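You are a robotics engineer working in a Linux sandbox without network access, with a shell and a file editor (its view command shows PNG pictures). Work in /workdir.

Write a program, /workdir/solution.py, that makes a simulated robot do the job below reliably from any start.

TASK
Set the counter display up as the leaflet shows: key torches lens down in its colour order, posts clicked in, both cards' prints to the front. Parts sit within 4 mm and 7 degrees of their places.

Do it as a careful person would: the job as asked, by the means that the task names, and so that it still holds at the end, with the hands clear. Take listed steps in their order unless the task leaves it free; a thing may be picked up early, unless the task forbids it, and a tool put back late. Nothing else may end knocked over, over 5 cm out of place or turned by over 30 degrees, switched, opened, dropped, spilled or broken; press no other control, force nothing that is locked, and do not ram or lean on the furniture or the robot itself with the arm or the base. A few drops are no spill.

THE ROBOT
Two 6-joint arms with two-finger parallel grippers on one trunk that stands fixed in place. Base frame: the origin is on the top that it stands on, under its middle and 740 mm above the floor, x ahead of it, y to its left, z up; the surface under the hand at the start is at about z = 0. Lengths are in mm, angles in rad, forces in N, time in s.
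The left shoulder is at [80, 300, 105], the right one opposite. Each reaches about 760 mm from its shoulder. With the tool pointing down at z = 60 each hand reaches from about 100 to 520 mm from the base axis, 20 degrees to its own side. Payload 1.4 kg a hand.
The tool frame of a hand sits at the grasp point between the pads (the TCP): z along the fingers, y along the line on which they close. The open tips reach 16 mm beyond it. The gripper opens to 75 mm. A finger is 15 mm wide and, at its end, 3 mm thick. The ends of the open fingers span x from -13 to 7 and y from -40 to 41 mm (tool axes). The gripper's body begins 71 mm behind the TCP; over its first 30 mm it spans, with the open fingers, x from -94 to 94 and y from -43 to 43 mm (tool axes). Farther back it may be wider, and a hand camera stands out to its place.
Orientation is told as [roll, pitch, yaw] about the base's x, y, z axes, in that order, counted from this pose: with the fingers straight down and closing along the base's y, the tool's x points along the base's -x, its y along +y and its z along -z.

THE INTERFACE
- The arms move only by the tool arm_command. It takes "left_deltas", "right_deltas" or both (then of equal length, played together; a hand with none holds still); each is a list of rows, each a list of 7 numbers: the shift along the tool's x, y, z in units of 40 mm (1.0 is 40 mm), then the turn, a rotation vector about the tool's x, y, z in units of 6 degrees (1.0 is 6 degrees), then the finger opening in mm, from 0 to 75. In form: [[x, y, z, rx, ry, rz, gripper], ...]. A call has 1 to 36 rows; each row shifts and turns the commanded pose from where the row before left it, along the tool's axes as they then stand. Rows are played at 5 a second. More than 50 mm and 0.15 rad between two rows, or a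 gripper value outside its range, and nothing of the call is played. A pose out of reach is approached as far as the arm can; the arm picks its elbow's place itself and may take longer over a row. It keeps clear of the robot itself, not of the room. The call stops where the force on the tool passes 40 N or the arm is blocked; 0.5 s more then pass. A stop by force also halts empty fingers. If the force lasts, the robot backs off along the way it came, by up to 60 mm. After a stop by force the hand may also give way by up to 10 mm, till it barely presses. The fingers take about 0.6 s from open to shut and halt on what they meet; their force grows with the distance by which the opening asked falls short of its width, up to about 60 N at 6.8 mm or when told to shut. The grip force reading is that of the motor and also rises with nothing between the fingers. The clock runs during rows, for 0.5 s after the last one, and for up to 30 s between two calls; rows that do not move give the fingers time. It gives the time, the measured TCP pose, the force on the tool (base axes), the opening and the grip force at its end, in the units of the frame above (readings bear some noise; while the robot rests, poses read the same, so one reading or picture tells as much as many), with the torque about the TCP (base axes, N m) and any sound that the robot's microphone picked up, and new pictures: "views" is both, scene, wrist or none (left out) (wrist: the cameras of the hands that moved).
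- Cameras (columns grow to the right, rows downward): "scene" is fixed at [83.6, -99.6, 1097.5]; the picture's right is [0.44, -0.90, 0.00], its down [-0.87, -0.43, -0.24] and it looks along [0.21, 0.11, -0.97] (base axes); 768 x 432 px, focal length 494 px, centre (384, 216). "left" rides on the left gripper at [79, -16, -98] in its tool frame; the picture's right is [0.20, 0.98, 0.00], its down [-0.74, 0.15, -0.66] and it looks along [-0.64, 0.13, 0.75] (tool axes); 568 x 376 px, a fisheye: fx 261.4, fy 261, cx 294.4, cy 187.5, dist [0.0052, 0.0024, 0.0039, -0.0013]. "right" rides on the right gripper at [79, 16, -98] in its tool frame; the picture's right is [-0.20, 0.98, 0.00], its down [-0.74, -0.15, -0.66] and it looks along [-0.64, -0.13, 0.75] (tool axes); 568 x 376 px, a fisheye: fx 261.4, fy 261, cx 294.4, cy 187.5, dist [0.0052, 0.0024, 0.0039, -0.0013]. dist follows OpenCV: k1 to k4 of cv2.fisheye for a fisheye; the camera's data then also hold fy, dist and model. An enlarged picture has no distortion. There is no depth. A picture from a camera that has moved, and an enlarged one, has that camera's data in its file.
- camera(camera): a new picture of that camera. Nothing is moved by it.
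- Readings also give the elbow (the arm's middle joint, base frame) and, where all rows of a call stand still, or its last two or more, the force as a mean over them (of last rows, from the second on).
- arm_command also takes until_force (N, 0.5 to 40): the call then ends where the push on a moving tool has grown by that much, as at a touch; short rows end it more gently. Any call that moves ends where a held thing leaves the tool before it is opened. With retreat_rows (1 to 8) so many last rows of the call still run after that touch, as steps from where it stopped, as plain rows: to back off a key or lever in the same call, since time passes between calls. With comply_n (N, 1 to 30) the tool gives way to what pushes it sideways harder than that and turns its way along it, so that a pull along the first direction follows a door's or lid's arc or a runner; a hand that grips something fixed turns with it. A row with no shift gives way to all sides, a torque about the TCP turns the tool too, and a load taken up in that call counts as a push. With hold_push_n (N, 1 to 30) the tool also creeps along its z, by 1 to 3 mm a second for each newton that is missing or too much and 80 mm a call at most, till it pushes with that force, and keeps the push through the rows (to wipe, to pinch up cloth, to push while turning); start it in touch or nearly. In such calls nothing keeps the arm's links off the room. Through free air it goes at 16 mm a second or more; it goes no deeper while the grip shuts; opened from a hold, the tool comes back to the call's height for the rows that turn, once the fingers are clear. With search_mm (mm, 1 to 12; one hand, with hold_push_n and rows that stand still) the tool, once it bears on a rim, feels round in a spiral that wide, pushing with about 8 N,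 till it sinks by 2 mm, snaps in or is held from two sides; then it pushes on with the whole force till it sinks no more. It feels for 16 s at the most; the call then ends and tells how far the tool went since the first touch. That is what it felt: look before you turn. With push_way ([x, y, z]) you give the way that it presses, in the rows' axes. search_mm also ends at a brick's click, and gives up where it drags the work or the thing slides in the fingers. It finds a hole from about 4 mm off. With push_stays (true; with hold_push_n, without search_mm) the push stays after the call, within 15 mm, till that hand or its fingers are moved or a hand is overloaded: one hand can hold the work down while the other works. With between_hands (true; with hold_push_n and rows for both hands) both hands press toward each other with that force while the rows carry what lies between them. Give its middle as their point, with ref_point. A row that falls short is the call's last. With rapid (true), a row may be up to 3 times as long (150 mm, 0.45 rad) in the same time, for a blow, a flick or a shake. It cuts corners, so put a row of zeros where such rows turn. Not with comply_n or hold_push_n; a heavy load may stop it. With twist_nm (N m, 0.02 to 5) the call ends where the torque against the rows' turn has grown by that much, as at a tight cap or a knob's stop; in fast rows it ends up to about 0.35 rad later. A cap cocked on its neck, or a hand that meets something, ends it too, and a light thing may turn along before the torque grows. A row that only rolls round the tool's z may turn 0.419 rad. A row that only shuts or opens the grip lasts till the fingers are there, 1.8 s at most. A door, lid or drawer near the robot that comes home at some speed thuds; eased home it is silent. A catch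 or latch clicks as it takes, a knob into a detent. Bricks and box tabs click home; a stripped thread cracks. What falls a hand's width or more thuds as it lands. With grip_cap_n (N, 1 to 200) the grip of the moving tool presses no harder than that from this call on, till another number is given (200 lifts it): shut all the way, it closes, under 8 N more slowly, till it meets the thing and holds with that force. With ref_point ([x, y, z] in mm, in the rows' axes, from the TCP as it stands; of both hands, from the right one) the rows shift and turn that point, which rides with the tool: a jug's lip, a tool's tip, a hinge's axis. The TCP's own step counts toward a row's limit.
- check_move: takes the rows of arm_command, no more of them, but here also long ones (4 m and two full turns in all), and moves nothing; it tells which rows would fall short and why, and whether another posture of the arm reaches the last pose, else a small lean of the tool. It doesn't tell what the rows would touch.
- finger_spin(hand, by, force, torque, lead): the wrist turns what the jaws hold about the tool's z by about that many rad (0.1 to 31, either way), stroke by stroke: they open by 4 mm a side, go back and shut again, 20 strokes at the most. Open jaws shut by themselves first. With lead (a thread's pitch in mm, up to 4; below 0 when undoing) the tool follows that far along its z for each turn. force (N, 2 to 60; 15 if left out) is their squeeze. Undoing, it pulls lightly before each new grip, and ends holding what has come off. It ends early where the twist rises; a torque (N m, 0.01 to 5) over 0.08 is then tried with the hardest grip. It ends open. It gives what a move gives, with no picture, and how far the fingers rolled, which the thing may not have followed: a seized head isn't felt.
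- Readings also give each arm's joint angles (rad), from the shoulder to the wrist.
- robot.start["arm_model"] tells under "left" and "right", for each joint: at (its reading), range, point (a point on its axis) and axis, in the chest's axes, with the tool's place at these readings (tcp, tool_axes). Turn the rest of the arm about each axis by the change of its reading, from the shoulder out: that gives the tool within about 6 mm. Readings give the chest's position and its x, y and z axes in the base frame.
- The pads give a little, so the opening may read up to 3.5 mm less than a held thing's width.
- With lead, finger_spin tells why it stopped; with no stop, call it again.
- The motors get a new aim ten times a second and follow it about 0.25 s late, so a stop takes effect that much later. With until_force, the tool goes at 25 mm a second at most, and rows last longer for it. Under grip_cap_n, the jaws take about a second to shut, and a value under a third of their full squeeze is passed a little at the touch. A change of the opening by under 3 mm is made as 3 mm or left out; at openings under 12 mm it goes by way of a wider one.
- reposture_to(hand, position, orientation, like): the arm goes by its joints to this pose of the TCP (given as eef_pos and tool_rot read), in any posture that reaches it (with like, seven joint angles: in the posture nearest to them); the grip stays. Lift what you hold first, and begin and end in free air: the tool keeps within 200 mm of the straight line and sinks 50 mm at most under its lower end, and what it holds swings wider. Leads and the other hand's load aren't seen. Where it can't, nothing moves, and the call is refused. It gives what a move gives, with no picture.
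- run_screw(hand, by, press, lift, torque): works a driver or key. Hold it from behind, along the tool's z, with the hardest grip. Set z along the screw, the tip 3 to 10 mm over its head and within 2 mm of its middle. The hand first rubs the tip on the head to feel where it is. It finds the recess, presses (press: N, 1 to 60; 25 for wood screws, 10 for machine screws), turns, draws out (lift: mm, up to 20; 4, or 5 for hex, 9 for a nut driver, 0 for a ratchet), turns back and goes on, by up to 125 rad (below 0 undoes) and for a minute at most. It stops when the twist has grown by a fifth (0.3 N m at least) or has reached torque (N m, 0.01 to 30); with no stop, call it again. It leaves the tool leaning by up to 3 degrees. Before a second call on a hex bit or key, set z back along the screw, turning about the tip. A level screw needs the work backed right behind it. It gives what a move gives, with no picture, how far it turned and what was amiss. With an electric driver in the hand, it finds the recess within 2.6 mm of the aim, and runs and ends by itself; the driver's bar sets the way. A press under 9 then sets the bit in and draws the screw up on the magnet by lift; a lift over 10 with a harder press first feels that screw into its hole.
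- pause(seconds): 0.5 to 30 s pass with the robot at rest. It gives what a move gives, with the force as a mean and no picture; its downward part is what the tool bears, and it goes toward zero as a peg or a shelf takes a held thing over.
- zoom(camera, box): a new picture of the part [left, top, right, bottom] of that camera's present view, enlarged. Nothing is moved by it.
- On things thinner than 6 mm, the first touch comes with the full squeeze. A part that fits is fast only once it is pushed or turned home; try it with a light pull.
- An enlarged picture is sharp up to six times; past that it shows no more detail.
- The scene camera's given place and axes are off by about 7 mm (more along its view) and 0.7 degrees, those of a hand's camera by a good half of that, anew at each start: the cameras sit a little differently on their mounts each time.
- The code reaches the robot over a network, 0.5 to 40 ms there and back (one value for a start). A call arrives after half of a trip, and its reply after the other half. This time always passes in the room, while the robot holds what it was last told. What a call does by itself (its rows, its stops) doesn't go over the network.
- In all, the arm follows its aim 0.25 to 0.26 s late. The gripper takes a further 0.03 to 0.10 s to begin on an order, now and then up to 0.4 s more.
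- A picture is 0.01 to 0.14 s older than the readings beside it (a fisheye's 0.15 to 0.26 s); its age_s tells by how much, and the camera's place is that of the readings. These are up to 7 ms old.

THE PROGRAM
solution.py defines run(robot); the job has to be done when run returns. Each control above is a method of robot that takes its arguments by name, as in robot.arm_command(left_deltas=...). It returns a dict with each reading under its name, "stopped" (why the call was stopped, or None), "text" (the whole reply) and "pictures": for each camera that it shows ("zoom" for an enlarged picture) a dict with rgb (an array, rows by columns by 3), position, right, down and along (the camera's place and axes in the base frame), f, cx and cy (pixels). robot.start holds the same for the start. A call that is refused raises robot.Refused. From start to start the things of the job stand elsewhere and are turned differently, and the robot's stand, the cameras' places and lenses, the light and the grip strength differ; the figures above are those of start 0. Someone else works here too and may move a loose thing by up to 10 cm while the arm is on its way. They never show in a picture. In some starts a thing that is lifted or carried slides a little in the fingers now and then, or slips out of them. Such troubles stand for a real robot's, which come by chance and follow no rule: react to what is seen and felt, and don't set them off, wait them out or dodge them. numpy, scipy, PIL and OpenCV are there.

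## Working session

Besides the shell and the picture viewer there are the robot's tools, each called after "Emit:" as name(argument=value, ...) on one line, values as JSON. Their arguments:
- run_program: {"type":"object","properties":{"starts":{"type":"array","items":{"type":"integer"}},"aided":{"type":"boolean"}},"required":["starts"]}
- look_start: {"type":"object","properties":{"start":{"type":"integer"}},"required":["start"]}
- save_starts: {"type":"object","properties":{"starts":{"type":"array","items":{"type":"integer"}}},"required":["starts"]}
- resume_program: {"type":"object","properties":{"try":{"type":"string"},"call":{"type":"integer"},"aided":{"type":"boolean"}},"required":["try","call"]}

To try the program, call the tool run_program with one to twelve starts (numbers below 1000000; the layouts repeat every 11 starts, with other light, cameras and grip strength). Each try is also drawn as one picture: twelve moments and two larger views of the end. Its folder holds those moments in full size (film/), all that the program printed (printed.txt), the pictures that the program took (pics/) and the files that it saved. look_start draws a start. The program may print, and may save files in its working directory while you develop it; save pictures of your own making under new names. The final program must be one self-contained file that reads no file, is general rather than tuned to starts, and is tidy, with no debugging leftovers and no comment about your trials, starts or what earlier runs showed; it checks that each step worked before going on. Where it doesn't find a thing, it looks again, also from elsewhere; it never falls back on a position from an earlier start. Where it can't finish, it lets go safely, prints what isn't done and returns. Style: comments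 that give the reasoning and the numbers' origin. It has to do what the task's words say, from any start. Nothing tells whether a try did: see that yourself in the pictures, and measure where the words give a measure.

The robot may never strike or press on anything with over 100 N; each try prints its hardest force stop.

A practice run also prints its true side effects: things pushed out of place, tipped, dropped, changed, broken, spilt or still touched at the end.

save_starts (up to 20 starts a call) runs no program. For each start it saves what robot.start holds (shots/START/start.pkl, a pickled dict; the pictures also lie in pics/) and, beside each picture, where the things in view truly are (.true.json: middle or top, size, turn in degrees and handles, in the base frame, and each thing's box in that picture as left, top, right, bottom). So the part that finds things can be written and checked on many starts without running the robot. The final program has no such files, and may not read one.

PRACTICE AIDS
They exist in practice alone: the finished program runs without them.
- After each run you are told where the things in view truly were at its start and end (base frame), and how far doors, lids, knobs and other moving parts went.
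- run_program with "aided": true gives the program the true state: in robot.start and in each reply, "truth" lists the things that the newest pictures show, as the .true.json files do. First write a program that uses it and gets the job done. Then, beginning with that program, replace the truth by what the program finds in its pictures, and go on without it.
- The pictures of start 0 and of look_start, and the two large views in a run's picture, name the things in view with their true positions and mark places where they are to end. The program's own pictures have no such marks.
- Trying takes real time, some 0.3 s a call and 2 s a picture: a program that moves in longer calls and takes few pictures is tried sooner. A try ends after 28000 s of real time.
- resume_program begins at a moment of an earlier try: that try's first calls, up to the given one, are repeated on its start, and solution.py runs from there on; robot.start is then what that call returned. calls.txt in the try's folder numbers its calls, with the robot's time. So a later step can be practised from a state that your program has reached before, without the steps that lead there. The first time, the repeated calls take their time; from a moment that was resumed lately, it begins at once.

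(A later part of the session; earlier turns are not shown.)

```bash
cd /workdir && cat src/h_cell.py
```

```text
# ----------------------------------------------------------------------------
# The work place: what stands where, and looking at it
# ----------------------------------------------------------------------------
# Each picture of a hand's camera seems to be taken from a slightly different place, since no shape is exact.
# With that in the belief, a picture tells mainly how the things in it lie to each other.
PICTURE_ERROR = spread(0.5, 0.7, 0.1, 0.1)


class Cell:
    def __init__(self, robot):
        self.robot, self.belief, self.random = robot, Belief(), np.random.default_rng(0)
        self.hands = {side: Hand(self, side, robot.start) for side in ("left", "right")}
        self.left, self.right = self.hands.values()
        self.lenses = robot.start["pictures"]
        self.scene_camera = Frame(self.belief, camera_in(self.lenses["scene"]), spread(7, 12, 0.7, 0.7))
        for side, hand in self.hands.items():
            hand.camera = Frame(self.belief, inv(hand.aim) @ camera_in(self.lenses[side]), spread(4, 4, 0.5, 0.5), hand)
        for hand in self.hands.values():
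            hand.lens = Frame(self.belief, np.eye(4), PICTURE_ERROR, hand.camera)
        self.things, self.lost, self.mirages, self.origins, self.tints = [], {}, [], {}, {}
        self.snapped = self.stirred = False
        # The room's side wall can be as near as 180 mm to the right arm, but the hand starts clear of it.
        self.side_wall, self.far_left = min(-440, self.right.pose[1, 3] - 120), None

    def add(self, kind):
        self.things.append(Thing(self.belief, kind))
        return self.things[-1]

    def call(self, control, **arguments):
        try:
            reply = getattr(self.robot, control)(**arguments)
        except self.robot.Refused as refusal:
            raise Trouble(f"{control} was refused: {refusal}") from refusal
        for hand in self.hands.values():
            if control != "zoom":
                hand.take(reply)
        self.stirred = control == "arm_command"
        self.snapped |= any("heard" in line and ("snap" in line or "click" in line) for line in reply.get("text", "").splitlines())
        return reply

    def other(self, hand):
        return self.left if hand is self.right else self.right

    def free_hands(self):
        return [hand for hand in self.hands.values() if hand.held is None]

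    def group(self, thing):
        """The thing, and all that stands on it."""
        return [thing] + [other for other in self.things if other is not thing and other.found and other.rides_on(thing)]

    def lose(self, thing):
        """Till the thing is found again, the hands keep over all places within 100 mm of where it was."""
        points = np.vstack([apply(member.pose, member.shape.box) for member in self.group(thing)])
        reach, top = norm(points[:, :2] - thing.centre[:2], axis=1).max() + 100, np.ptp(points[:, 2])
        self.lost[thing] = (shift(*thing.centre[:2], top / 2), np.array([reach, reach, top / 2, reach]))
        for member in self.group(thing):
            member.doubt(self.belief.P, 1)
        thing.put(thing.pose, NUDGED, NUDGED)
        thing.found = False

    def fixed_blocks(self):
        """The pole between the arms with its foot and head, the arms' feet, and the walls (the back one 680 mm off or more)."""
        blocks = [block((-60, 38), (-40, 40), (0, 1000), 40), block((-66, 66), (-66, 66), (0, 50), 66),
                  block((-300, 60), (-110, 110), (430, 1000)), block((680, 900), (-1500, 1500), (0, 1500)),
                  block((-500, 900), (self.side_wall - 200, self.side_wall), (0, 1500))]
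        for hand in self.hands.values():
            blocks += placed(hand.local, [block((-38, 38), (-102, 102), (0, 8)), block((-40, 40), (-40, 40), (0, 70), 40)])
        if self.far_left is None:
            # Till they are found, the rack's posts and the leaflet may stand anywhere in these two zones.
            return blocks + [block((300, 700), (-900, 1200), (0, 165)), block((500, 700), (-900, 1200), (0, 290))]
        # Beyond the job's things lies other work: low parts, and a leaflet of its own behind them.
        return blocks + [block((100, 700), (self.far_left, 1500), (0, 60)), block((460, 700), (self.far_left, 1500), (0, 290))]

    def thing_blocks(self, without=()):
        return [b for thing in self.things if thing.known and not any(thing.rides_on(w) for w in without)
                for b in thing.blocks()] + [zone for thing, zone in self.lost.items() if not thing.found]

    def obstacles(self, hand, transit=False, more=()):
        """All that a hand may meet. On its way it keeps over the height of a lying part, which may have moved."""
        return Obstacles(self.fixed_blocks() + self.thing_blocks([hand]) + self.other(hand).blocks() + list(more), 35 if transit else 0)

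    def bodies(self):
        return [thing for thing in self.things if thing.known] + self.left.bodies() + self.right.bodies() + [Fixture(POLE_SHAPE, np.eye(4))]

    def view(self, hand, points):
        """An enlarged picture of these points from a hand's camera, or with None from the scene camera."""
        camera, name = (hand.camera, hand.side) if hand else (self.scene_camera, "scene")
        lens, c = self.lenses[name], apply(inv(camera.pose), points)
        size = np.array(lens["rgb"].shape[1::-1])
        off_axis = np.arctan2(norm(c[:, :2], axis=1), c[:, 2])
        # The fisheye's radius is its angle to within 1 %. Beyond 50 degrees a flat picture is stretched too much.
        radius = np.minimum(off_axis, 50 * DEG) if hand else np.tan(np.minimum(off_axis, 60 * DEG))
        uv = unit(c[:, :2]) * radius[:, None] * lens["f"] + [lens["cx"], lens["cy"]]
        low, high = uv.min(0).clip(0, size), uv.max(0).clip(0, size)
        half = np.maximum((high - low) / 2 + 6, 32)
        middle = (low + high) / 2
        corners = np.r_[(middle - half).clip(0, size - 40), (middle + half).clip(40, size)]
        # A picture is up to 0.26 s old, and the arm ends its move as much later than its last row.
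        if self.stirred:
            time.sleep(0.4)
        picture = self.call("zoom", camera=name, box=[int(v) for v in corners])["pictures"]["zoom"]
        if hand:
            # The picture tells where the camera was read, and so where the arm had crept to by then.
            hand.read(camera_in(picture) @ inv(camera.home))
            self.belief.fade(hand.lens.part, 0.0, np.diag(PICTURE_ERROR ** 2))
        return View(picture, hand.lens if hand else camera, self.bodies(), self.tints.get(name, 0.0))

    def close_view(self, hand, things, margin=12):
        points = np.vstack([apply(thing.pose, thing.shape.box) for thing in things])
        return self.view(hand, (points[:, None] + margin * np.vstack([np.eye(3), -np.eye(3)])).reshape(-1, 3))

    def wide_view(self, hand, points=None):
        """A view of much of the table, from which the camera's colour cast is learnt."""
        view = self.view(hand, apply(hand.camera.pose, box((-1, 1), (-1, 1), [0.8])) if points is None else points)
        tint = tint_of(view)
        if tint is not None:
            view.tint = self.tints[hand.side if hand else "scene"] = tint
        return view

    def calibrate(self, hand):
        """Finds how the camera truly sits on the hand, from the hand's own fingers."""
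        reading = pose_in(self.call("pause", seconds=0.5), hand.side)
        picture = self.call("zoom", camera=hand.side, box=[150, 100, 430, 376])["pictures"]["zoom"]
        hand.camera.home = inv(reading) @ camera_in(picture)
        view = View(picture, hand.camera, hand.bodies())
        fit = Fit(view, view.scene[:2], self.belief.P).seek()
        if fit.match > GOOD_MATCH:
            fit.accept()
        return fit.match > GOOD_MATCH

    def follow(self, view, things, least=0.0):
        """Corrects the belief about a thing, and others that stand on it, by a view. Tells whether they are there,
        for which their edges and half their colours may have to come to some least share."""
        first, fits = things[0], []
        # The arm that holds it, or else the one that looks, may be off too, unless this view has just shown it true.
        arms = [hand for hand in self.hands.values() if first.rides_on(hand) != view.camera.rides_on(hand)
                and (first.rides_on(hand) or not view.anchored)]
        # It is sought ever farther off; a farther place has to fit clearly better.
        for slack, enough in ((0, 0.86), (1, 0.8), (3, 0)):
            P = self.belief.P.copy()
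            for frame in arms + things:
                frame.doubt(P, slack)
            fit = Fit(view, things, P).seek(4 if slack else 2)
            fits.append((fit.worth - 0.05 * len(fits), fit))
            if fit.worth > enough - 0.1 * first.shape.smooth:
                break
        fit = max(fits, key=lambda fit: fit[0])[1]
        # A step that is taken to lie one cup along from where it is still meets two thirds of its edges.
        if first.kind in STEPS and fit.match < 0.86:
            along, pitch = np.arange(len(fit.x)) == first.part.start, CUPS[1] - CUPS[0]
            rivals = [Fit(view, things, fit.P + np.diag(along * pitch ** 2)) for _ in range(2)]
            for rival, by in zip(rivals, (pitch, -pitch)):
                rival.refine(fit.x + along * by, (4, 2.5, 1.5, 0.8))
            fit = max([fit] + rivals, key=lambda rival: rival.match + 0.08 * (rival is fit))
        # The farther a fit is from what was believed, the better it has to be. A smooth thing has only its
        # outline, for part of which other edges may pass, so its colour has to show too.
        seen = fit.match > max(GOOD_MATCH, 0.55 + 0.01 * fit.surprise)
        seen = seen and not (first.shape.smooth and fit.match < 0.85 and colour_match(fit) < 0.25)
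        for hand in self.hands.values():
            if view.camera is hand.lens and not first.rides_on(hand):
                if seen and len(fits) == 1:
                    hand.missed.clear()
                elif not seen and sum(map(len, fit.marks)) > 50:
                    self.note_miss(hand, first.stack[0])
        if not seen or (least and fit.match + colour_match(fit) / 2 < least):
            return False
        fit.accept()
        view.anchored = True
        return True

    def note_miss(self, hand, thing):
        """An arm whose camera misses three things in a row has been misled by a false fit. It is calibrated anew,
        and all else may have been dragged along over the table."""
        hand.missed.add(thing)
        if len(hand.missed) == 3:
            hand.forget()
            drag = np.zeros((len(self.belief.x), 6))
            for frame in [self.scene_camera, self.other(hand)] + [other for other in self.things if other.parent is None]:
                drag[frame.part] = twist_map(inv(frame.local)) * spread(15, 0, 0, 2)
            self.belief.P += drag @ drag.T

    def viewpoints(self, hand, points, weights, distances, favour, avoid):
        """Free postures that show many of the points, the best first, each with its worth."""
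        n, random = 8000, self.random
        along = unit(random.normal(size=(n, 3)) - 0.8 * Z)
        eyes = points[random.choice(len(points), n, p=weights / weights.sum())] - along * random.uniform(*distances, (n, 1))
        cameras = from_axes(unit(np.cross(along, random.normal(size=(n, 3)))), along, eyes)
        # The fingers fill the picture's lower part, so the camera aims 10 degrees beyond the points.
        cameras = cameras @ turn(x=-10 * DEG)
        q = hand.posture(cameras @ inv(hand.camera.local))
        keep = leeway(q) > 0.08
        q, cameras, along = q[keep], cameras[keep], along[keep]
        seen = apply(inv(cameras), points)
        inside = (np.abs(seen[..., :2]).max(2) < 0.6 * seen[..., 2]) & (norm(seen, axis=2) < 1.5 * distances[1])
        liking = (1 - 0.08 * norm(q - hand.q, axis=1)) * (1 if favour is None else favour(along))
        best, obstacles = [], self.obstacles(hand, True, avoid)
        for some in np.array_split(np.argsort(-(inside @ weights) * liking), 8):
            if len(some) and len(best) < 25:
                best += list(some[hand.clearance(q[some], obstacles, hand.opening, load=hand.load()) > 25])
        scene = [thing for thing in self.things if thing.known and not thing.rides_on(hand)] + self.other(hand).bodies()
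        scene.append(Fixture(POLE_SHAPE, np.eye(4)))
        result = []
        for k in best[:25]:
            tool = cameras[k] @ inv(hand.camera.local)
            eye = Eye(Fixture(None, cameras[k]), 300, 0)
            own = [Fixture(body.shape, tool @ body.local) for body in hand.bodies()[:3]]
            shows = inside[k] & (eye.cast(eye.pixels(points), scene + own)[0] > seen[k, :, 2] - 30)
            result.append((shows @ weights * liking[k], q[k]))
        return sorted(result, key=lambda r: -r[0])

    def move_to_see(self, hands, points, weights, distances, favour=None, avoid=()):
        """Takes one of the hands to where its camera shows the points, and returns it; favour rates the ways of looking."""
        options = [(*option, hand) for hand in hands for option in self.viewpoints(hand, points, weights, distances, favour, avoid)[:3]]
        for worth, q, hand in sorted(options, key=lambda option: -option[0]):
            if worth > 0:
                try:
                    hand.travel(q)
                    return hand
                except NoWay:
                    continue
        raise NoWay("no free place to look from")

    def in_sight(self, hand, thing):
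        """The share of the thing that a hand's camera, or the scene camera, should have before it, unhidden."""
        eye, points = Eye(hand.camera if hand else self.scene_camera, 300, 0), apply(thing.pose, thing.kind.points)
        seen = apply(inv(eye.camera.pose), points)
        depth = eye.cast(eye.pixels(points), [body for body in self.bodies() if body not in self.group(thing)])[0]
        return np.mean((np.abs(seen[:, :2]).max(1) < 0.8 * seen[:, 2]) & (depth > seen[:, 2] - 15))

    def unlikely(self, thing, spot):
        """Whether a spot is far from where the thing fell, among the other work, or where it has proved not to be."""
        if thing.fell and norm(spot - self.lost[thing][0][:3, 3]) > 300:
            return True
        # The job's parts lie up to 360 mm to the left of their leaflet, and may be moved by 100 mm.
        if any(other.kind is LEAFLET and other.known and spot[1] > other.centre[1] + 500 for other in self.things):
            return True
        return any(kind is thing.kind and norm(spot - mirage) < 50 for kind, mirage in self.mirages)

    def discover(self, hand, view, things, attempt):
        """Seeks in a wide view those of the things that are not known, and looks closer at the likeliest spots.
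        In later attempts it asks for less. Returns the kinds and spots that remain in doubt."""
        pixels, doubtful = pixel_grid((0, 0), view.size - 1, 2), []
        missing = {thing.kind: thing for thing in things if not thing.known}
        colours = new_colours(view, pixels, (), any(thing.fell for thing in missing.values()))
        spots = [(*resting_poses(view, self.group(thing), spot)[0][:2], kind)
                 for kind, thing in missing.items() for spot in blobs(view, thing, colours, pixels)[:8]]
        # The leaflet and the rack come first, since their prints resemble the parts; else the best match gets a spot.
        for score, pose, kind in sorted(spots, key=lambda spot: -spot[0] - (spot[2] in (LEAFLET, RACK))):
            thing = next((thing for thing in things if thing.kind is kind and not thing.known), None)
            spot = apply(pose, kind.sketch.centre)
            if thing is None or score < (0.05 if thing.fell else 0.25 if attempt < 4 else 0.12):
                continue
            if attempt < 9 and self.unlikely(thing, spot):
                continue
            # What is known explains a spot, and so does the foot of the leaflet's stand.
            known = [other for other in self.things if other.known]
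            if view.cast(view.pixels([spot]), known)[1][0] >= 0 and not thing.fell or any(
                    other.kind is LEAFLET and room(kind, pose[None], other.blocks())[0] < -20 for other in known):
                continue
            there = [Fixture(member.kind.sketch, pose @ inv(thing.pose) @ member.pose) for member in self.group(thing)]
            rivals = [other for other in things if not other.known and (other is thing or {kind, other.kind} == set(STEPS))]
            # From high above one step passes for the other, or for one that is upside down, so a hand has to look.
            # So it has where the scene camera keeps seeing a thing's colours but not its shape.
            if hand is None and kind in STEPS and (thing.fell or len(rivals) > 1) or recognise(
                    self.close_view(hand, there, 25), [self.group(other) for other in rivals], spot,
                    (thing.fell or kind.shape.smooth) * (BEYOND_CHANCE - attempt / 100)) or hand is None and attempt > 11 and not thing.known:
                doubtful.append((kind, spot))
        return doubtful

    def take_bearings(self, hand, most):
        """Calibrates an arm on the largest few known things that its camera has in sight."""
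        loose = [thing for thing in self.things if thing.known and thing.parent is None and thing.kind is not LEAFLET
                 and self.in_sight(hand, thing) > 0.5]
        for thing in sorted(loose, key=lambda thing: -norm(thing.shape.box[-1]) / norm(thing.centre - hand.camera.pose[:3, 3]))[:most]:
            group = self.group(thing)
            self.follow(self.close_view(hand, group, 30), group)

    def orient(self, hand):
        """Calibrates an arm; its errors come apart only in views from several postures."""
        points, hand.astray = np.array([thing.centre for thing in self.things if thing.known and thing.parent is None]), False
        for _ in range(2 if len(points) else 0):
            with contextlib.suppress(NoWay):
                self.move_to_see([hand], points, self.random.uniform(0.2, 1, len(points)), (220, 380))
                self.take_bearings(hand, 3)

    def uncover(self, points, weights):
        """Turns the free arms so that they hide as little as they can of the points from the scene camera."""
        eye = self.scene_camera.pose[:3, 3]
        for hand in self.free_hands():
            q = np.array([hand.q] + [(swing, lean, *hand.rest[2:]) for swing in np.arange(-1.2, 1.3, 0.3) for lean in (-0.65, -0.3, 0)])
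            frames = hand.frames_at(q)
            centres = np.concatenate([hand.link_centres(frames), apply(frames[6], hand.OUTLIERS)], 1)
            hidden = (norm(np.cross(centres[:, :, None] - eye, unit(points - eye)), axis=3) < 80).any(1) @ weights
            hidden[1:] += 0.02 * weights.sum() + np.where(hand.clearance(q[1:], self.obstacles(hand, True), hand.opening) > 25, 0, np.inf)
            if hidden.argmin():
                hand.travel(q[hidden.argmin()])

    def oversight(self, hand, view, points):
        """The chance that a thing at each of these points on the table would have been missed in a view."""
        pixels = view.pixels(points)
        owner = view.cast(pixels, view.scene)[1]
        chance = np.array([0.9 if body not in self.things else 0.35 if body.kind is LEAFLET else 0.15 for body in view.scene] + [0.35])[owner]
        chance[(owner < 0) & (colours_at(view, pixels[None])[0] == NAMES.index("table"))] = 0.15
        if hand:
            chance = np.maximum(chance, np.clip(norm(points - view.camera.pose[:3, 3], axis=1) / 300 - 1.5, 0, 1))
        return np.where(view.holds(pixels, 30), chance, 1)

    def search(self, things, hands_first=False):
        """Finds things by the scene camera and the free hands' cameras in turn, each time looking where none has yet."""
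        points = box(np.arange(20, 640, 40), np.arange(TABLE_TOP[0, 1] + 70, self.far_left or 720, 40), [10])

        def around(spot, radius):
            return np.exp(-(norm(points - spot, axis=1) / radius) ** 2)

        reach = np.min([norm(points - hand.local[:3, 3], axis=1) for hand in self.hands.values()], 0)
        weights, hints, followed = np.where((reach > 80) & (reach < 620), 0.01, 0.001), [], []
        weights += sum(around(self.lost[thing][0][:3, 3], 110) for thing in things if thing in self.lost)
        for attempt in range(2 * hands_first, 27):
            for hand in self.hands.values():
                if hand.astray:
                    self.orient(hand)
            missing = [thing for thing in things if not thing.known]
            if not missing:
                return
            if attempt == 11 and any(thing.kind in STEPS for thing in missing):
                # It may have been taken for the other step.
                for step in [thing for thing in self.things if thing.kind in STEPS and thing.known and thing.parent is None]:
                    self.lose(step)
            known = [thing.centre for thing in self.things if thing.known]
            hints = [(kind, spot) for kind, spot in hints if any(thing.kind is kind for thing in missing)
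                     and all(norm(spot - centre) > 40 for centre in known) and sum(norm(spot - other) < 60 for other in followed) < 2]
            # The job's things lie near each other.
            likely = weights * (0.2 + np.max([0 * weights] + [around(centre, 250) for centre in known], 0))
            try:
                if attempt % 3 == 0 or attempt == 1:
                    self.uncover(points, likely)
                    hand, zones = None, [box((0, 620), (y - 300, y + 300), (0, 100)) for y in (-400, 50, 500)]
                else:
                    if hints:
                        followed.append(hints.pop(0)[1])
                        likely = around(followed[-1], 80)
                    hand, zones = self.move_to_see(self.free_hands(), points, likely, (260, 480)), [None]
                    self.take_bearings(hand, 2)
            except NoWay:
                weights = np.sqrt(weights * weights.max())
                continue
            missed = 1
            for zone in zones:
                view = self.wide_view(hand, zone)
                hints += self.discover(hand, view, missing, attempt)
                missed = np.minimum(missed, self.oversight(hand, view, points))
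            # A thing is made out best where all of it shows, so a point's worst neighbour counts too.
            weights *= np.sqrt(missed * [missed[norm(points - point, axis=1) < 60].max() for point in points])
            if self.far_left is None:
                # The job's things stand clear of the side wall, the rack by 310 mm or more.
                self.side_wall = min([self.side_wall] + [thing.centre[1] - (310 if thing.kind is RACK else 180) for thing in things if thing.known])
        missing = [thing for thing in things if not thing.known]
        for thing in missing:
            # What was known once and can't be found as it lay may have been knocked over.
            thing.fell = thing in self.lost
        if missing:
            raise Trouble("not found: " + ", ".join(thing.name for thing in missing))
```

```bash
cd /workdir && cat src/g_hand.py && cat tmp/acc.py
```

```text
# ----------------------------------------------------------------------------
# Moving a hand
# ----------------------------------------------------------------------------
def pose_in(reply, side):
    T = shift(*reply[side + "_eef_pos"])
    T[:3, :3] = Rotation.from_euler("xyz", reply[side + "_tool_rot"]).as_matrix()
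    return T @ POINTING_DOWN


def camera_in(picture):
    T = shift(*picture["position"])
    T[:3, :3] = Rotation.from_matrix(np.array([picture["right"], picture["down"], picture["along"]]).T).as_matrix()
    return T


def straight(A, B, pace, swing=0.12):
    """Poses from A to B, at most pace mm and swing rad apart."""
    distance, angle = apart(A, B)
    n = int(np.ceil(max(distance / pace, angle / swing, 1)))
    return [between(A, B, (k + 1) / n) for k in range(n)]


def released(width):
    """The opening that lets go: 4 mm a side, less for a card, which has the torches close behind it."""
    return np.minimum(width + np.minimum(width + 2, 8), 75)


class Hand(Arm):
    """An arm with its controls. It keeps the commanded pose, since rows count from there."""

    # A joint comes to rest this far behind its command (rad); measured on stairs of small steps.
    FRICTION = np.array([0.002, 0.0035, 0.002, 0.004, 0.0045, 0.0045])
    # The joints' springs (N m/rad), from the torques read while pressing.
    STIFFNESS = np.array([80, 80, 80, 10, 10, 10])
    # Points whose travel stands for that of the whole hand.
    OUTLIERS = np.array([(0, 0, 0), (90, 0, -100), (-90, 0, -100), (-44, 0, -200)], float)

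    def __init__(self, cell, side, start):
        foot = np.add(start["chest position"], start["arm_model"][side]["point"][0])
        super().__init__(cell.belief, side, shift(*foot[:2].round()))
        self.cell, self.aim, self.ordered = cell, pose_in(start, side), 75.0
        self.droop, self.failures, self.refusals = np.zeros(6), 0, []
        self.held_width, self.slipped = 0.0, False
        self.seats = set()  # those that the held thing came from or is bound for
        # Drawn back and raised, the left arm also turned away from the work.
        self.rest = np.array([0.5 if side == "left" else 0.0, -0.65, 1.8, 1.25, 0, 0])
        self.take(start)

    def take(self, reply):
        self.read(pose_in(reply, self.side))
        self.opening = reply[self.side + "_gripper_width"]
        # In a steady hold the opening drifts by 1.2 mm at the most.
        self.slipped |= self.held is not None and abs(self.opening - self.held_width) > min(3.5, 0.6 * self.held_width)

    def hold(self, thing):
        self.held, self.held_width, self.slipped = thing, self.opening, False

    def bodies(self):
        """What the cameras see of the arm; the fingers come first."""
        fingers = [Fixture(shape, shift(y=side * self.opening / 2), self) for side, shape in zip((1, -1), FINGER_SHAPES)]
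        return fingers + [Fixture(shape, np.eye(4), self) for shape in (WRIST_SHAPE, CAMERA_SHAPES[self.side])] + [
            Fixture(shape, self.frames()[k]) for k, shape in LINK_SHAPES.items()]

    def load(self):
        return () if self.held is None else apply(self.held.local, self.held.kind.points)

    def grasp(self):
        """The present hold, told like one of a kind's grasps."""
        return inv(self.held.local), self.held_width, released(self.held_width), 0.0

    def command(self, poses, opening=None, **options):
        """Plays poses, given as the motors read them. Returns the last reply."""
        self.ordered = self.ordered if opening is None else float(np.clip(opening, 0, 75))
        for first in range(0, len(poses), 36):
            part = poses[first:first + 36]
            steps = [to_vector(inv(a) @ b) for a, b in zip([self.aim] + part, part)]
            rows = [[*map(float, d[:3] / 40), *map(float, d[3:] / (6 * DEG)), self.ordered] for d in steps]
            reply = self.cell.call("arm_command", **{self.side + "_deltas": rows}, **options)
            short = "out of reach" in reply["text"]
            if short:
                self.refusals.append(joint_angles(inv(self.home) @ part[-1]))
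            # After a stop, a row that fell short or a call that feels its way, the command is where the tool is.
            gave = reply["stopped"] or short or "hold_push_n" in options
            self.aim = self.reading(self.q) if gave else part[-1]
            self.slipped |= "left the tool" in reply["text"]
            if self.held is not None and self.slipped:
                raise Trouble(f"the {self.held.name} has slipped in the {self.side} hand")
            if short or (reply["stopped"] and "until_force" not in options):
                raise Trouble(f"the {self.side} arm stopped short: {reply['stopped'] or 'out of reach'}")
        return reply

    def jaws(self, opening, squeeze=200):
        """Opens to that width, or shuts with that force."""
        self.command([self.aim] * 2, opening, grip_cap_n=squeeze)

    def aim_at(self, pose):
        """The command under which the tool comes to rest at this true pose, and the posture there."""
        q = self.posture(pose)
        if leeway(q) < -0.02:
            raise NoWay(f"the {self.side} arm cannot reach a pose")
        lead = self.droop + self.FRICTION * np.tanh((q - self.q) / 0.004)
        return self.reading(np.clip(q + lead, LOWEST, HIGHEST)), q

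    def glide(self, pose, pace=20.0, free=True, **options):
        """Goes straight to a true pose. In free air, what it misses by goes into the next aim."""
        aim, q = self.aim_at(pose)
        reply = self.command(straight(self.aim, aim, pace), **options)
        if free:
            self.droop = np.clip(self.droop + 0.6 * (q - self.q), -0.06, 0.06)
        return reply

    def pressing(self, q, point, force):
        """The command under which the hand, in the postures q, presses straight down at a point: each joint is
        told just so far beyond. A command that merely lay lower would also push sideways, enough to tip the display."""
        levers = [np.cross(T[..., :3, joint[1]], point - T[..., :3, 3])[..., 2] for T, joint in zip(self.frames_at(q), JOINTS)]
        return q - force * np.stack(levers, -1) / 1000 / self.STIFFNESS

    def strength(self, q, point):
        """The hardest such push (N). The robot takes an arm for blocked that is some 140 mm or 0.5 rad behind its command."""
        forces = np.arange(2, 47, 4)
        aims = np.array([self.pressing(q, point, force) for force in forces])
        lag = inv(self.reading(q)) @ self.reading(aims)
        able = (norm(lag[..., :3, 3], axis=-1) < 135) & (np.trace(lag, axis1=-2, axis2=-1) > 2 + 2 * np.cos(0.5)) & (leeway(aims) > -0.03)
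        return forces[np.maximum(able.cumprod(0).sum(0) - 1, 0)]

    def press(self, q, point, force):
        aim = self.reading(np.clip(self.pressing(q, point, force) + self.droop, LOWEST, HIGHEST))
        self.command(straight(self.aim, aim, 8) + [aim] * 2)

    def trace(self, postures):
        """Goes slowly through postures that lie close together."""
        poses = [self.aim]
        for pose in self.reading(np.clip(postures + self.droop, LOWEST, HIGHEST)):
            poses += straight(poses[-1], pose, 15, 0.08)
        self.command(poses[1:])

    def settle(self, pose, near, point=(0, 0, 0), axis=Z, tries=5):
        """Goes to a pose till a point of the tool is that near to its place, and twice as near across an axis."""
        for _ in range(tries):
            miss = apply(self.pose, point) - apply(pose, point)
            along = miss @ axis
            if norm(miss - along * axis) < near and abs(along) < 2 * near and apart(self.pose, pose)[1] < 0.015 * near:
                return
            droop, force = self.droop, self.glide(pose)[self.side + "_contact_force"]
            # Friction alone reads up to 15 N. Aiming off for a miss that comes with more would only press harder.
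            miss = (self.pose - pose)[:3, 3]
            if norm(miss) > 10 and unit(miss) @ force > 16:
                self.droop = droop
                self.glide(moved(self.pose, 10 * unit(miss)), free=False)
                raise Trouble(f"something is in the {self.side} hand's way")

    def strides(self, a, b):
        """How far the hand goes (mm) between postures."""
        points = [apply(joint_frames(q)[6], self.OUTLIERS) for q in (a, b)]
        return norm(points[0] - points[1], axis=-1).max(-1)

    def route(self, goal, obstacles, opening, margin=18.0):
        """Postures from here to the goal that keep the margin: the shortest way over a net of trial postures."""
        ends, load = np.array([self.q, goal]), self.load()
        at_ends = self.clearance(ends, obstacles, opening, load=load)

        def spare(q):
            # Close to an end the way needs little more room than the end itself has.
            needed = np.min([0.8 * min(gap, 1.25 * gap) - 1 + 0.2 * self.strides(q, end) for gap, end in zip(at_ends, ends)], 0)
            return np.minimum(self.clearance(q, obstacles, opening, load=load) - np.minimum(needed, margin),
                              leeway(q) - min(leeway(ends).min() - 0.01, 0.03))

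        def leg(a, b):
            return np.linspace(a, b, 3 + int(np.abs(b - a) @ (500, 500, 400, 250, 200, 100) / 20))

        if spare(leg(*ends)).min() > 0:
            return ends
        random, tools = self.cell.random, self.frames_at(ends)[6]
        raised = [moved(T, way * d) for T in tools for way in (Z, -T[:3, 2]) for d in (15, 35, 60, 100, 150)]
        raised = self.posture(np.array(raised))
        for count, hard in ((40, False), (100, True), (250, True)):
            # The trial postures lie round the straight way, in later rounds also round the ways between the raised ends.
            a, b = random.choice(np.vstack([ends, raised[leeway(raised) > 0]]), (2, 6 * count)) if hard else ends
            along = np.clip(random.uniform(-0.3, 1.3, (6 * count, 1)), 0, 1)
            nodes = a + along * (b - a) + random.normal(size=(6 * count, 6)) * random.uniform(0.05, 0.6, (6 * count, 1))
            nodes = np.vstack([raised, nodes])
            nodes = nodes[leeway(nodes) > 0.02]
            nodes = np.vstack([ends, nodes[spare(nodes) > 0][:count]])
            # Short legs are likelier to be free, so they are favoured where the first round has failed.
            lengths = (norm((nodes[:, None] - nodes) * (1, 1, 1, 0.7, 0.7, 0.4), axis=2) + 0.05) ** (1 + 0.5 * hard)
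            clear = set()
            for _ in range(4 * count):
                total, before = dijkstra(lengths, indices=0, return_predecessors=True)
                if not np.isfinite(total[1]):
                    break
                way = [1]
                while way[0]:
                    way.insert(0, before[way[0]])
                for a, b in zip(way, way[1:]):
                    if (a, b) not in clear and spare(leg(nodes[a], nodes[b])).min() <= 0:
                        lengths[a, b] = lengths[b, a] = np.inf
                        break
                    clear.add((a, b))
                else:
                    return nodes[way]
        raise NoWay(f"no free way for the {self.side} arm")

    def make_room(self, postures, opening):
        """Parks the other arm if it is idle and in the way of these postures, turned aside if need be."""
        other = self.cell.other(self)

        def gap(q):
            return min(self.clearance(postures, Obstacles(other.blocks(q), -np.inf), opening, load=self.load()).min(), 30)

        if other.held is None and gap(other.q) < 30:
            rests = other.rest + np.outer((0, -0.5, 0.5, -1, 1), np.eye(6)[0])
            free = other.clearance(rests, Obstacles(self.cell.fixed_blocks()), other.opening) > 20
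            rest = max(rests[free], key=lambda rest: gap(rest) // 10, default=other.rest)
            if np.abs(other.q - rest).max() > 0.1:
                other.travel(rest, yielding=True)

    def travel(self, goal, opening=None, yielding=False):
        """Goes to a posture round all that is known, more slowly where there is little room."""
        widest = max(opening or 0, self.opening)
        if not yielding:
            self.make_room(np.linspace(self.q, goal, 20), widest)
        obstacles = self.cell.obstacles(self, transit=True)
        way, poses = self.route(goal, obstacles, widest), []
        for a, b in zip(way, way[1:]):
            q = np.linspace(a, b, 60)
            tools = self.reading(q)
            pace = np.clip(self.clearance(q[1:], obstacles, widest, load=self.load()) + 10, 15, 45)
            swing = Rotation.from_matrix(np.swapaxes(tools[1:, :3, :3], 1, 2) @ tools[:-1, :3, :3]).magnitude()
            rows = np.maximum.reduce([self.strides(q[1:], q[:-1]) / pace, swing / 0.13, np.full(59, np.abs(b - a).max() / 59 / 0.16)])
            rows = np.r_[0, np.cumsum(rows)] + 1e-9 * np.arange(60)
            # Half a row at each end of a leg eases the start and keeps the late arm from cutting the corner.
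            at = np.linspace(0, rows[-1], 2 * int(np.ceil(rows[-1])) + 1)
            t = np.interp(np.r_[at[1::2], rows[-1]], rows, np.linspace(0, 1, 60))
            poses += list(self.reading(a + t[:, None] * (b - a)))
        self.command(straight(self.aim, poses[0], 20) + poses[1:], opening)
        self.droop = np.clip(goal - self.q - self.FRICTION * np.tanh((goal - way[-2]) / 0.004), -0.06, 0.06) * 0.7

    def park(self):
        self.travel(self.rest, yielding=True)

    def rise(self):
        """From the start straight up over the posts' height; the wrist gets that high only when it leans."""
        self.glide(shift(*self.pose[:2, 3], 210) @ turn(z=self.q[0]) @ turn(y=-20 * DEG) @ POINTING_DOWN)

    def way_out(self, tool, opening):
        """The freest straight way (a vector) on which the open fingers come to a grasp or leave it."""
        self.make_room(self.posture(tool[None]), opening)
        obstacles, back = self.cell.obstacles(self), tool[:3, :3] @ FINGER_BACK
        # Straight back or up is best; else any way will do that keeps the fingers in their planes.
        ways = [back, Z, -tool[:3, 2], unit(Z - tool[:3, 2])] + [(tool @ turn(y=a * DEG))[:3, 2] for a in range(0, 360, 30)]
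        options = []
        for (k, way), length in itertools.product(enumerate(ways), (28, 50)):
            q = self.posture(moved(tool, np.outer(np.linspace(0.15, 1, 7), way * length)))
            spare = leeway(q).min()
            if spare > min(0.01, leeway(self.posture(tool))):
                gaps = self.clearance(q, obstacles, opening, True)
                worth = min(gaps.min(), 3) * 2 + min(gaps[-1], 10) / 2 + min(gaps[-1], 25) / 8 + min(spare, 0.1) * 30 + length / 25
                options.append((worth - 1.5 * (k > 3), way * length))
        worth, way = max(options, key=lambda option: option[0], default=(-np.inf, None))
        if worth < -20:
            raise NoWay(f"the {self.side} arm has no way in or out")
        return way

    def back_out(self):
        """Draws the open fingers back, farther if they are still beside something."""
        for _ in range(3):
            self.glide(moved(self.pose, self.way_out(self.pose, self.opening)), pace=10)
            if self.clearance(self.q[None], self.cell.obstacles(self), self.opening, True)[0] > 6:
                return
import glob,re,collections,numpy as np,pickle
rows=[]
for f in sorted(glob.glob('/workdir/runs/04[0178]_start*/log.txt')+glob.glob('/workdir/runs/05[13]_start*/log.txt')):
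    L=open(f).read().split('\n');run=f.split('/')[-2];groups=[];prev=None
    for l in L:
        m=re.match(r'\[(\d+) c(\d+) \d+s\]\s+fit (\w+) (.*) match ([\d.-]+) surprise ([\d-]+) n (\d+) moved (.*)/(.*)',l)
        if m:
            key=(int(m[1]),m[3],m[4]);v=(float(m[5]),int(m[6]),int(m[7]),float(m[8]),float(m[9]))
            if key!=prev or len(groups[-1]['fits'])==3: groups.append(dict(run=run,key=key,fits=[],seen=True))
            groups[-1]['fits'].append(v);prev=key
        else:
            if 'UNSEEN' in l and groups: groups[-1]['seen']=False
            prev=None
    rows+=[g for g in groups if not g['key'][2].startswith('finger')]
for g in rows:
    w=[f[0]-0.004*f[1]-0.05*k for k,f in enumerate(g['fits'])];g['k']=int(np.argmax(w));g['best']=g['fits'][g['k']]
pickle.dump(rows,open('/workdir/tmp/acc.pkl','wb'))
print(len(rows),len({g['run'] for g in rows}))
ok=[g for g in rows if g['seen']]
mb=[.6,.7,.75,.8,.85,.9,1.01]
for name,val,bins in(('surprise',lambda g:g['best'][1],[-9,5,10,15,20,25,41]),('moved',lambda g:g['best'][3],[0,3,6,10,20,40,400])):
    print(name,'x match',mb)
    for a,b in zip(bins,bins[1:]): print('%4d..%3d'%(a,b),*['%6d'%sum(a<=val(g)<b and c<=g['best'][0]<d for g in ok) for c,d in zip(mb,mb[1:])])
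for k in range(3): print('slack',k,*['%6d'%sum(g['k']==k and c<=g['best'][0]<d for g in ok) for c,d in zip(mb,mb[1:])])
```

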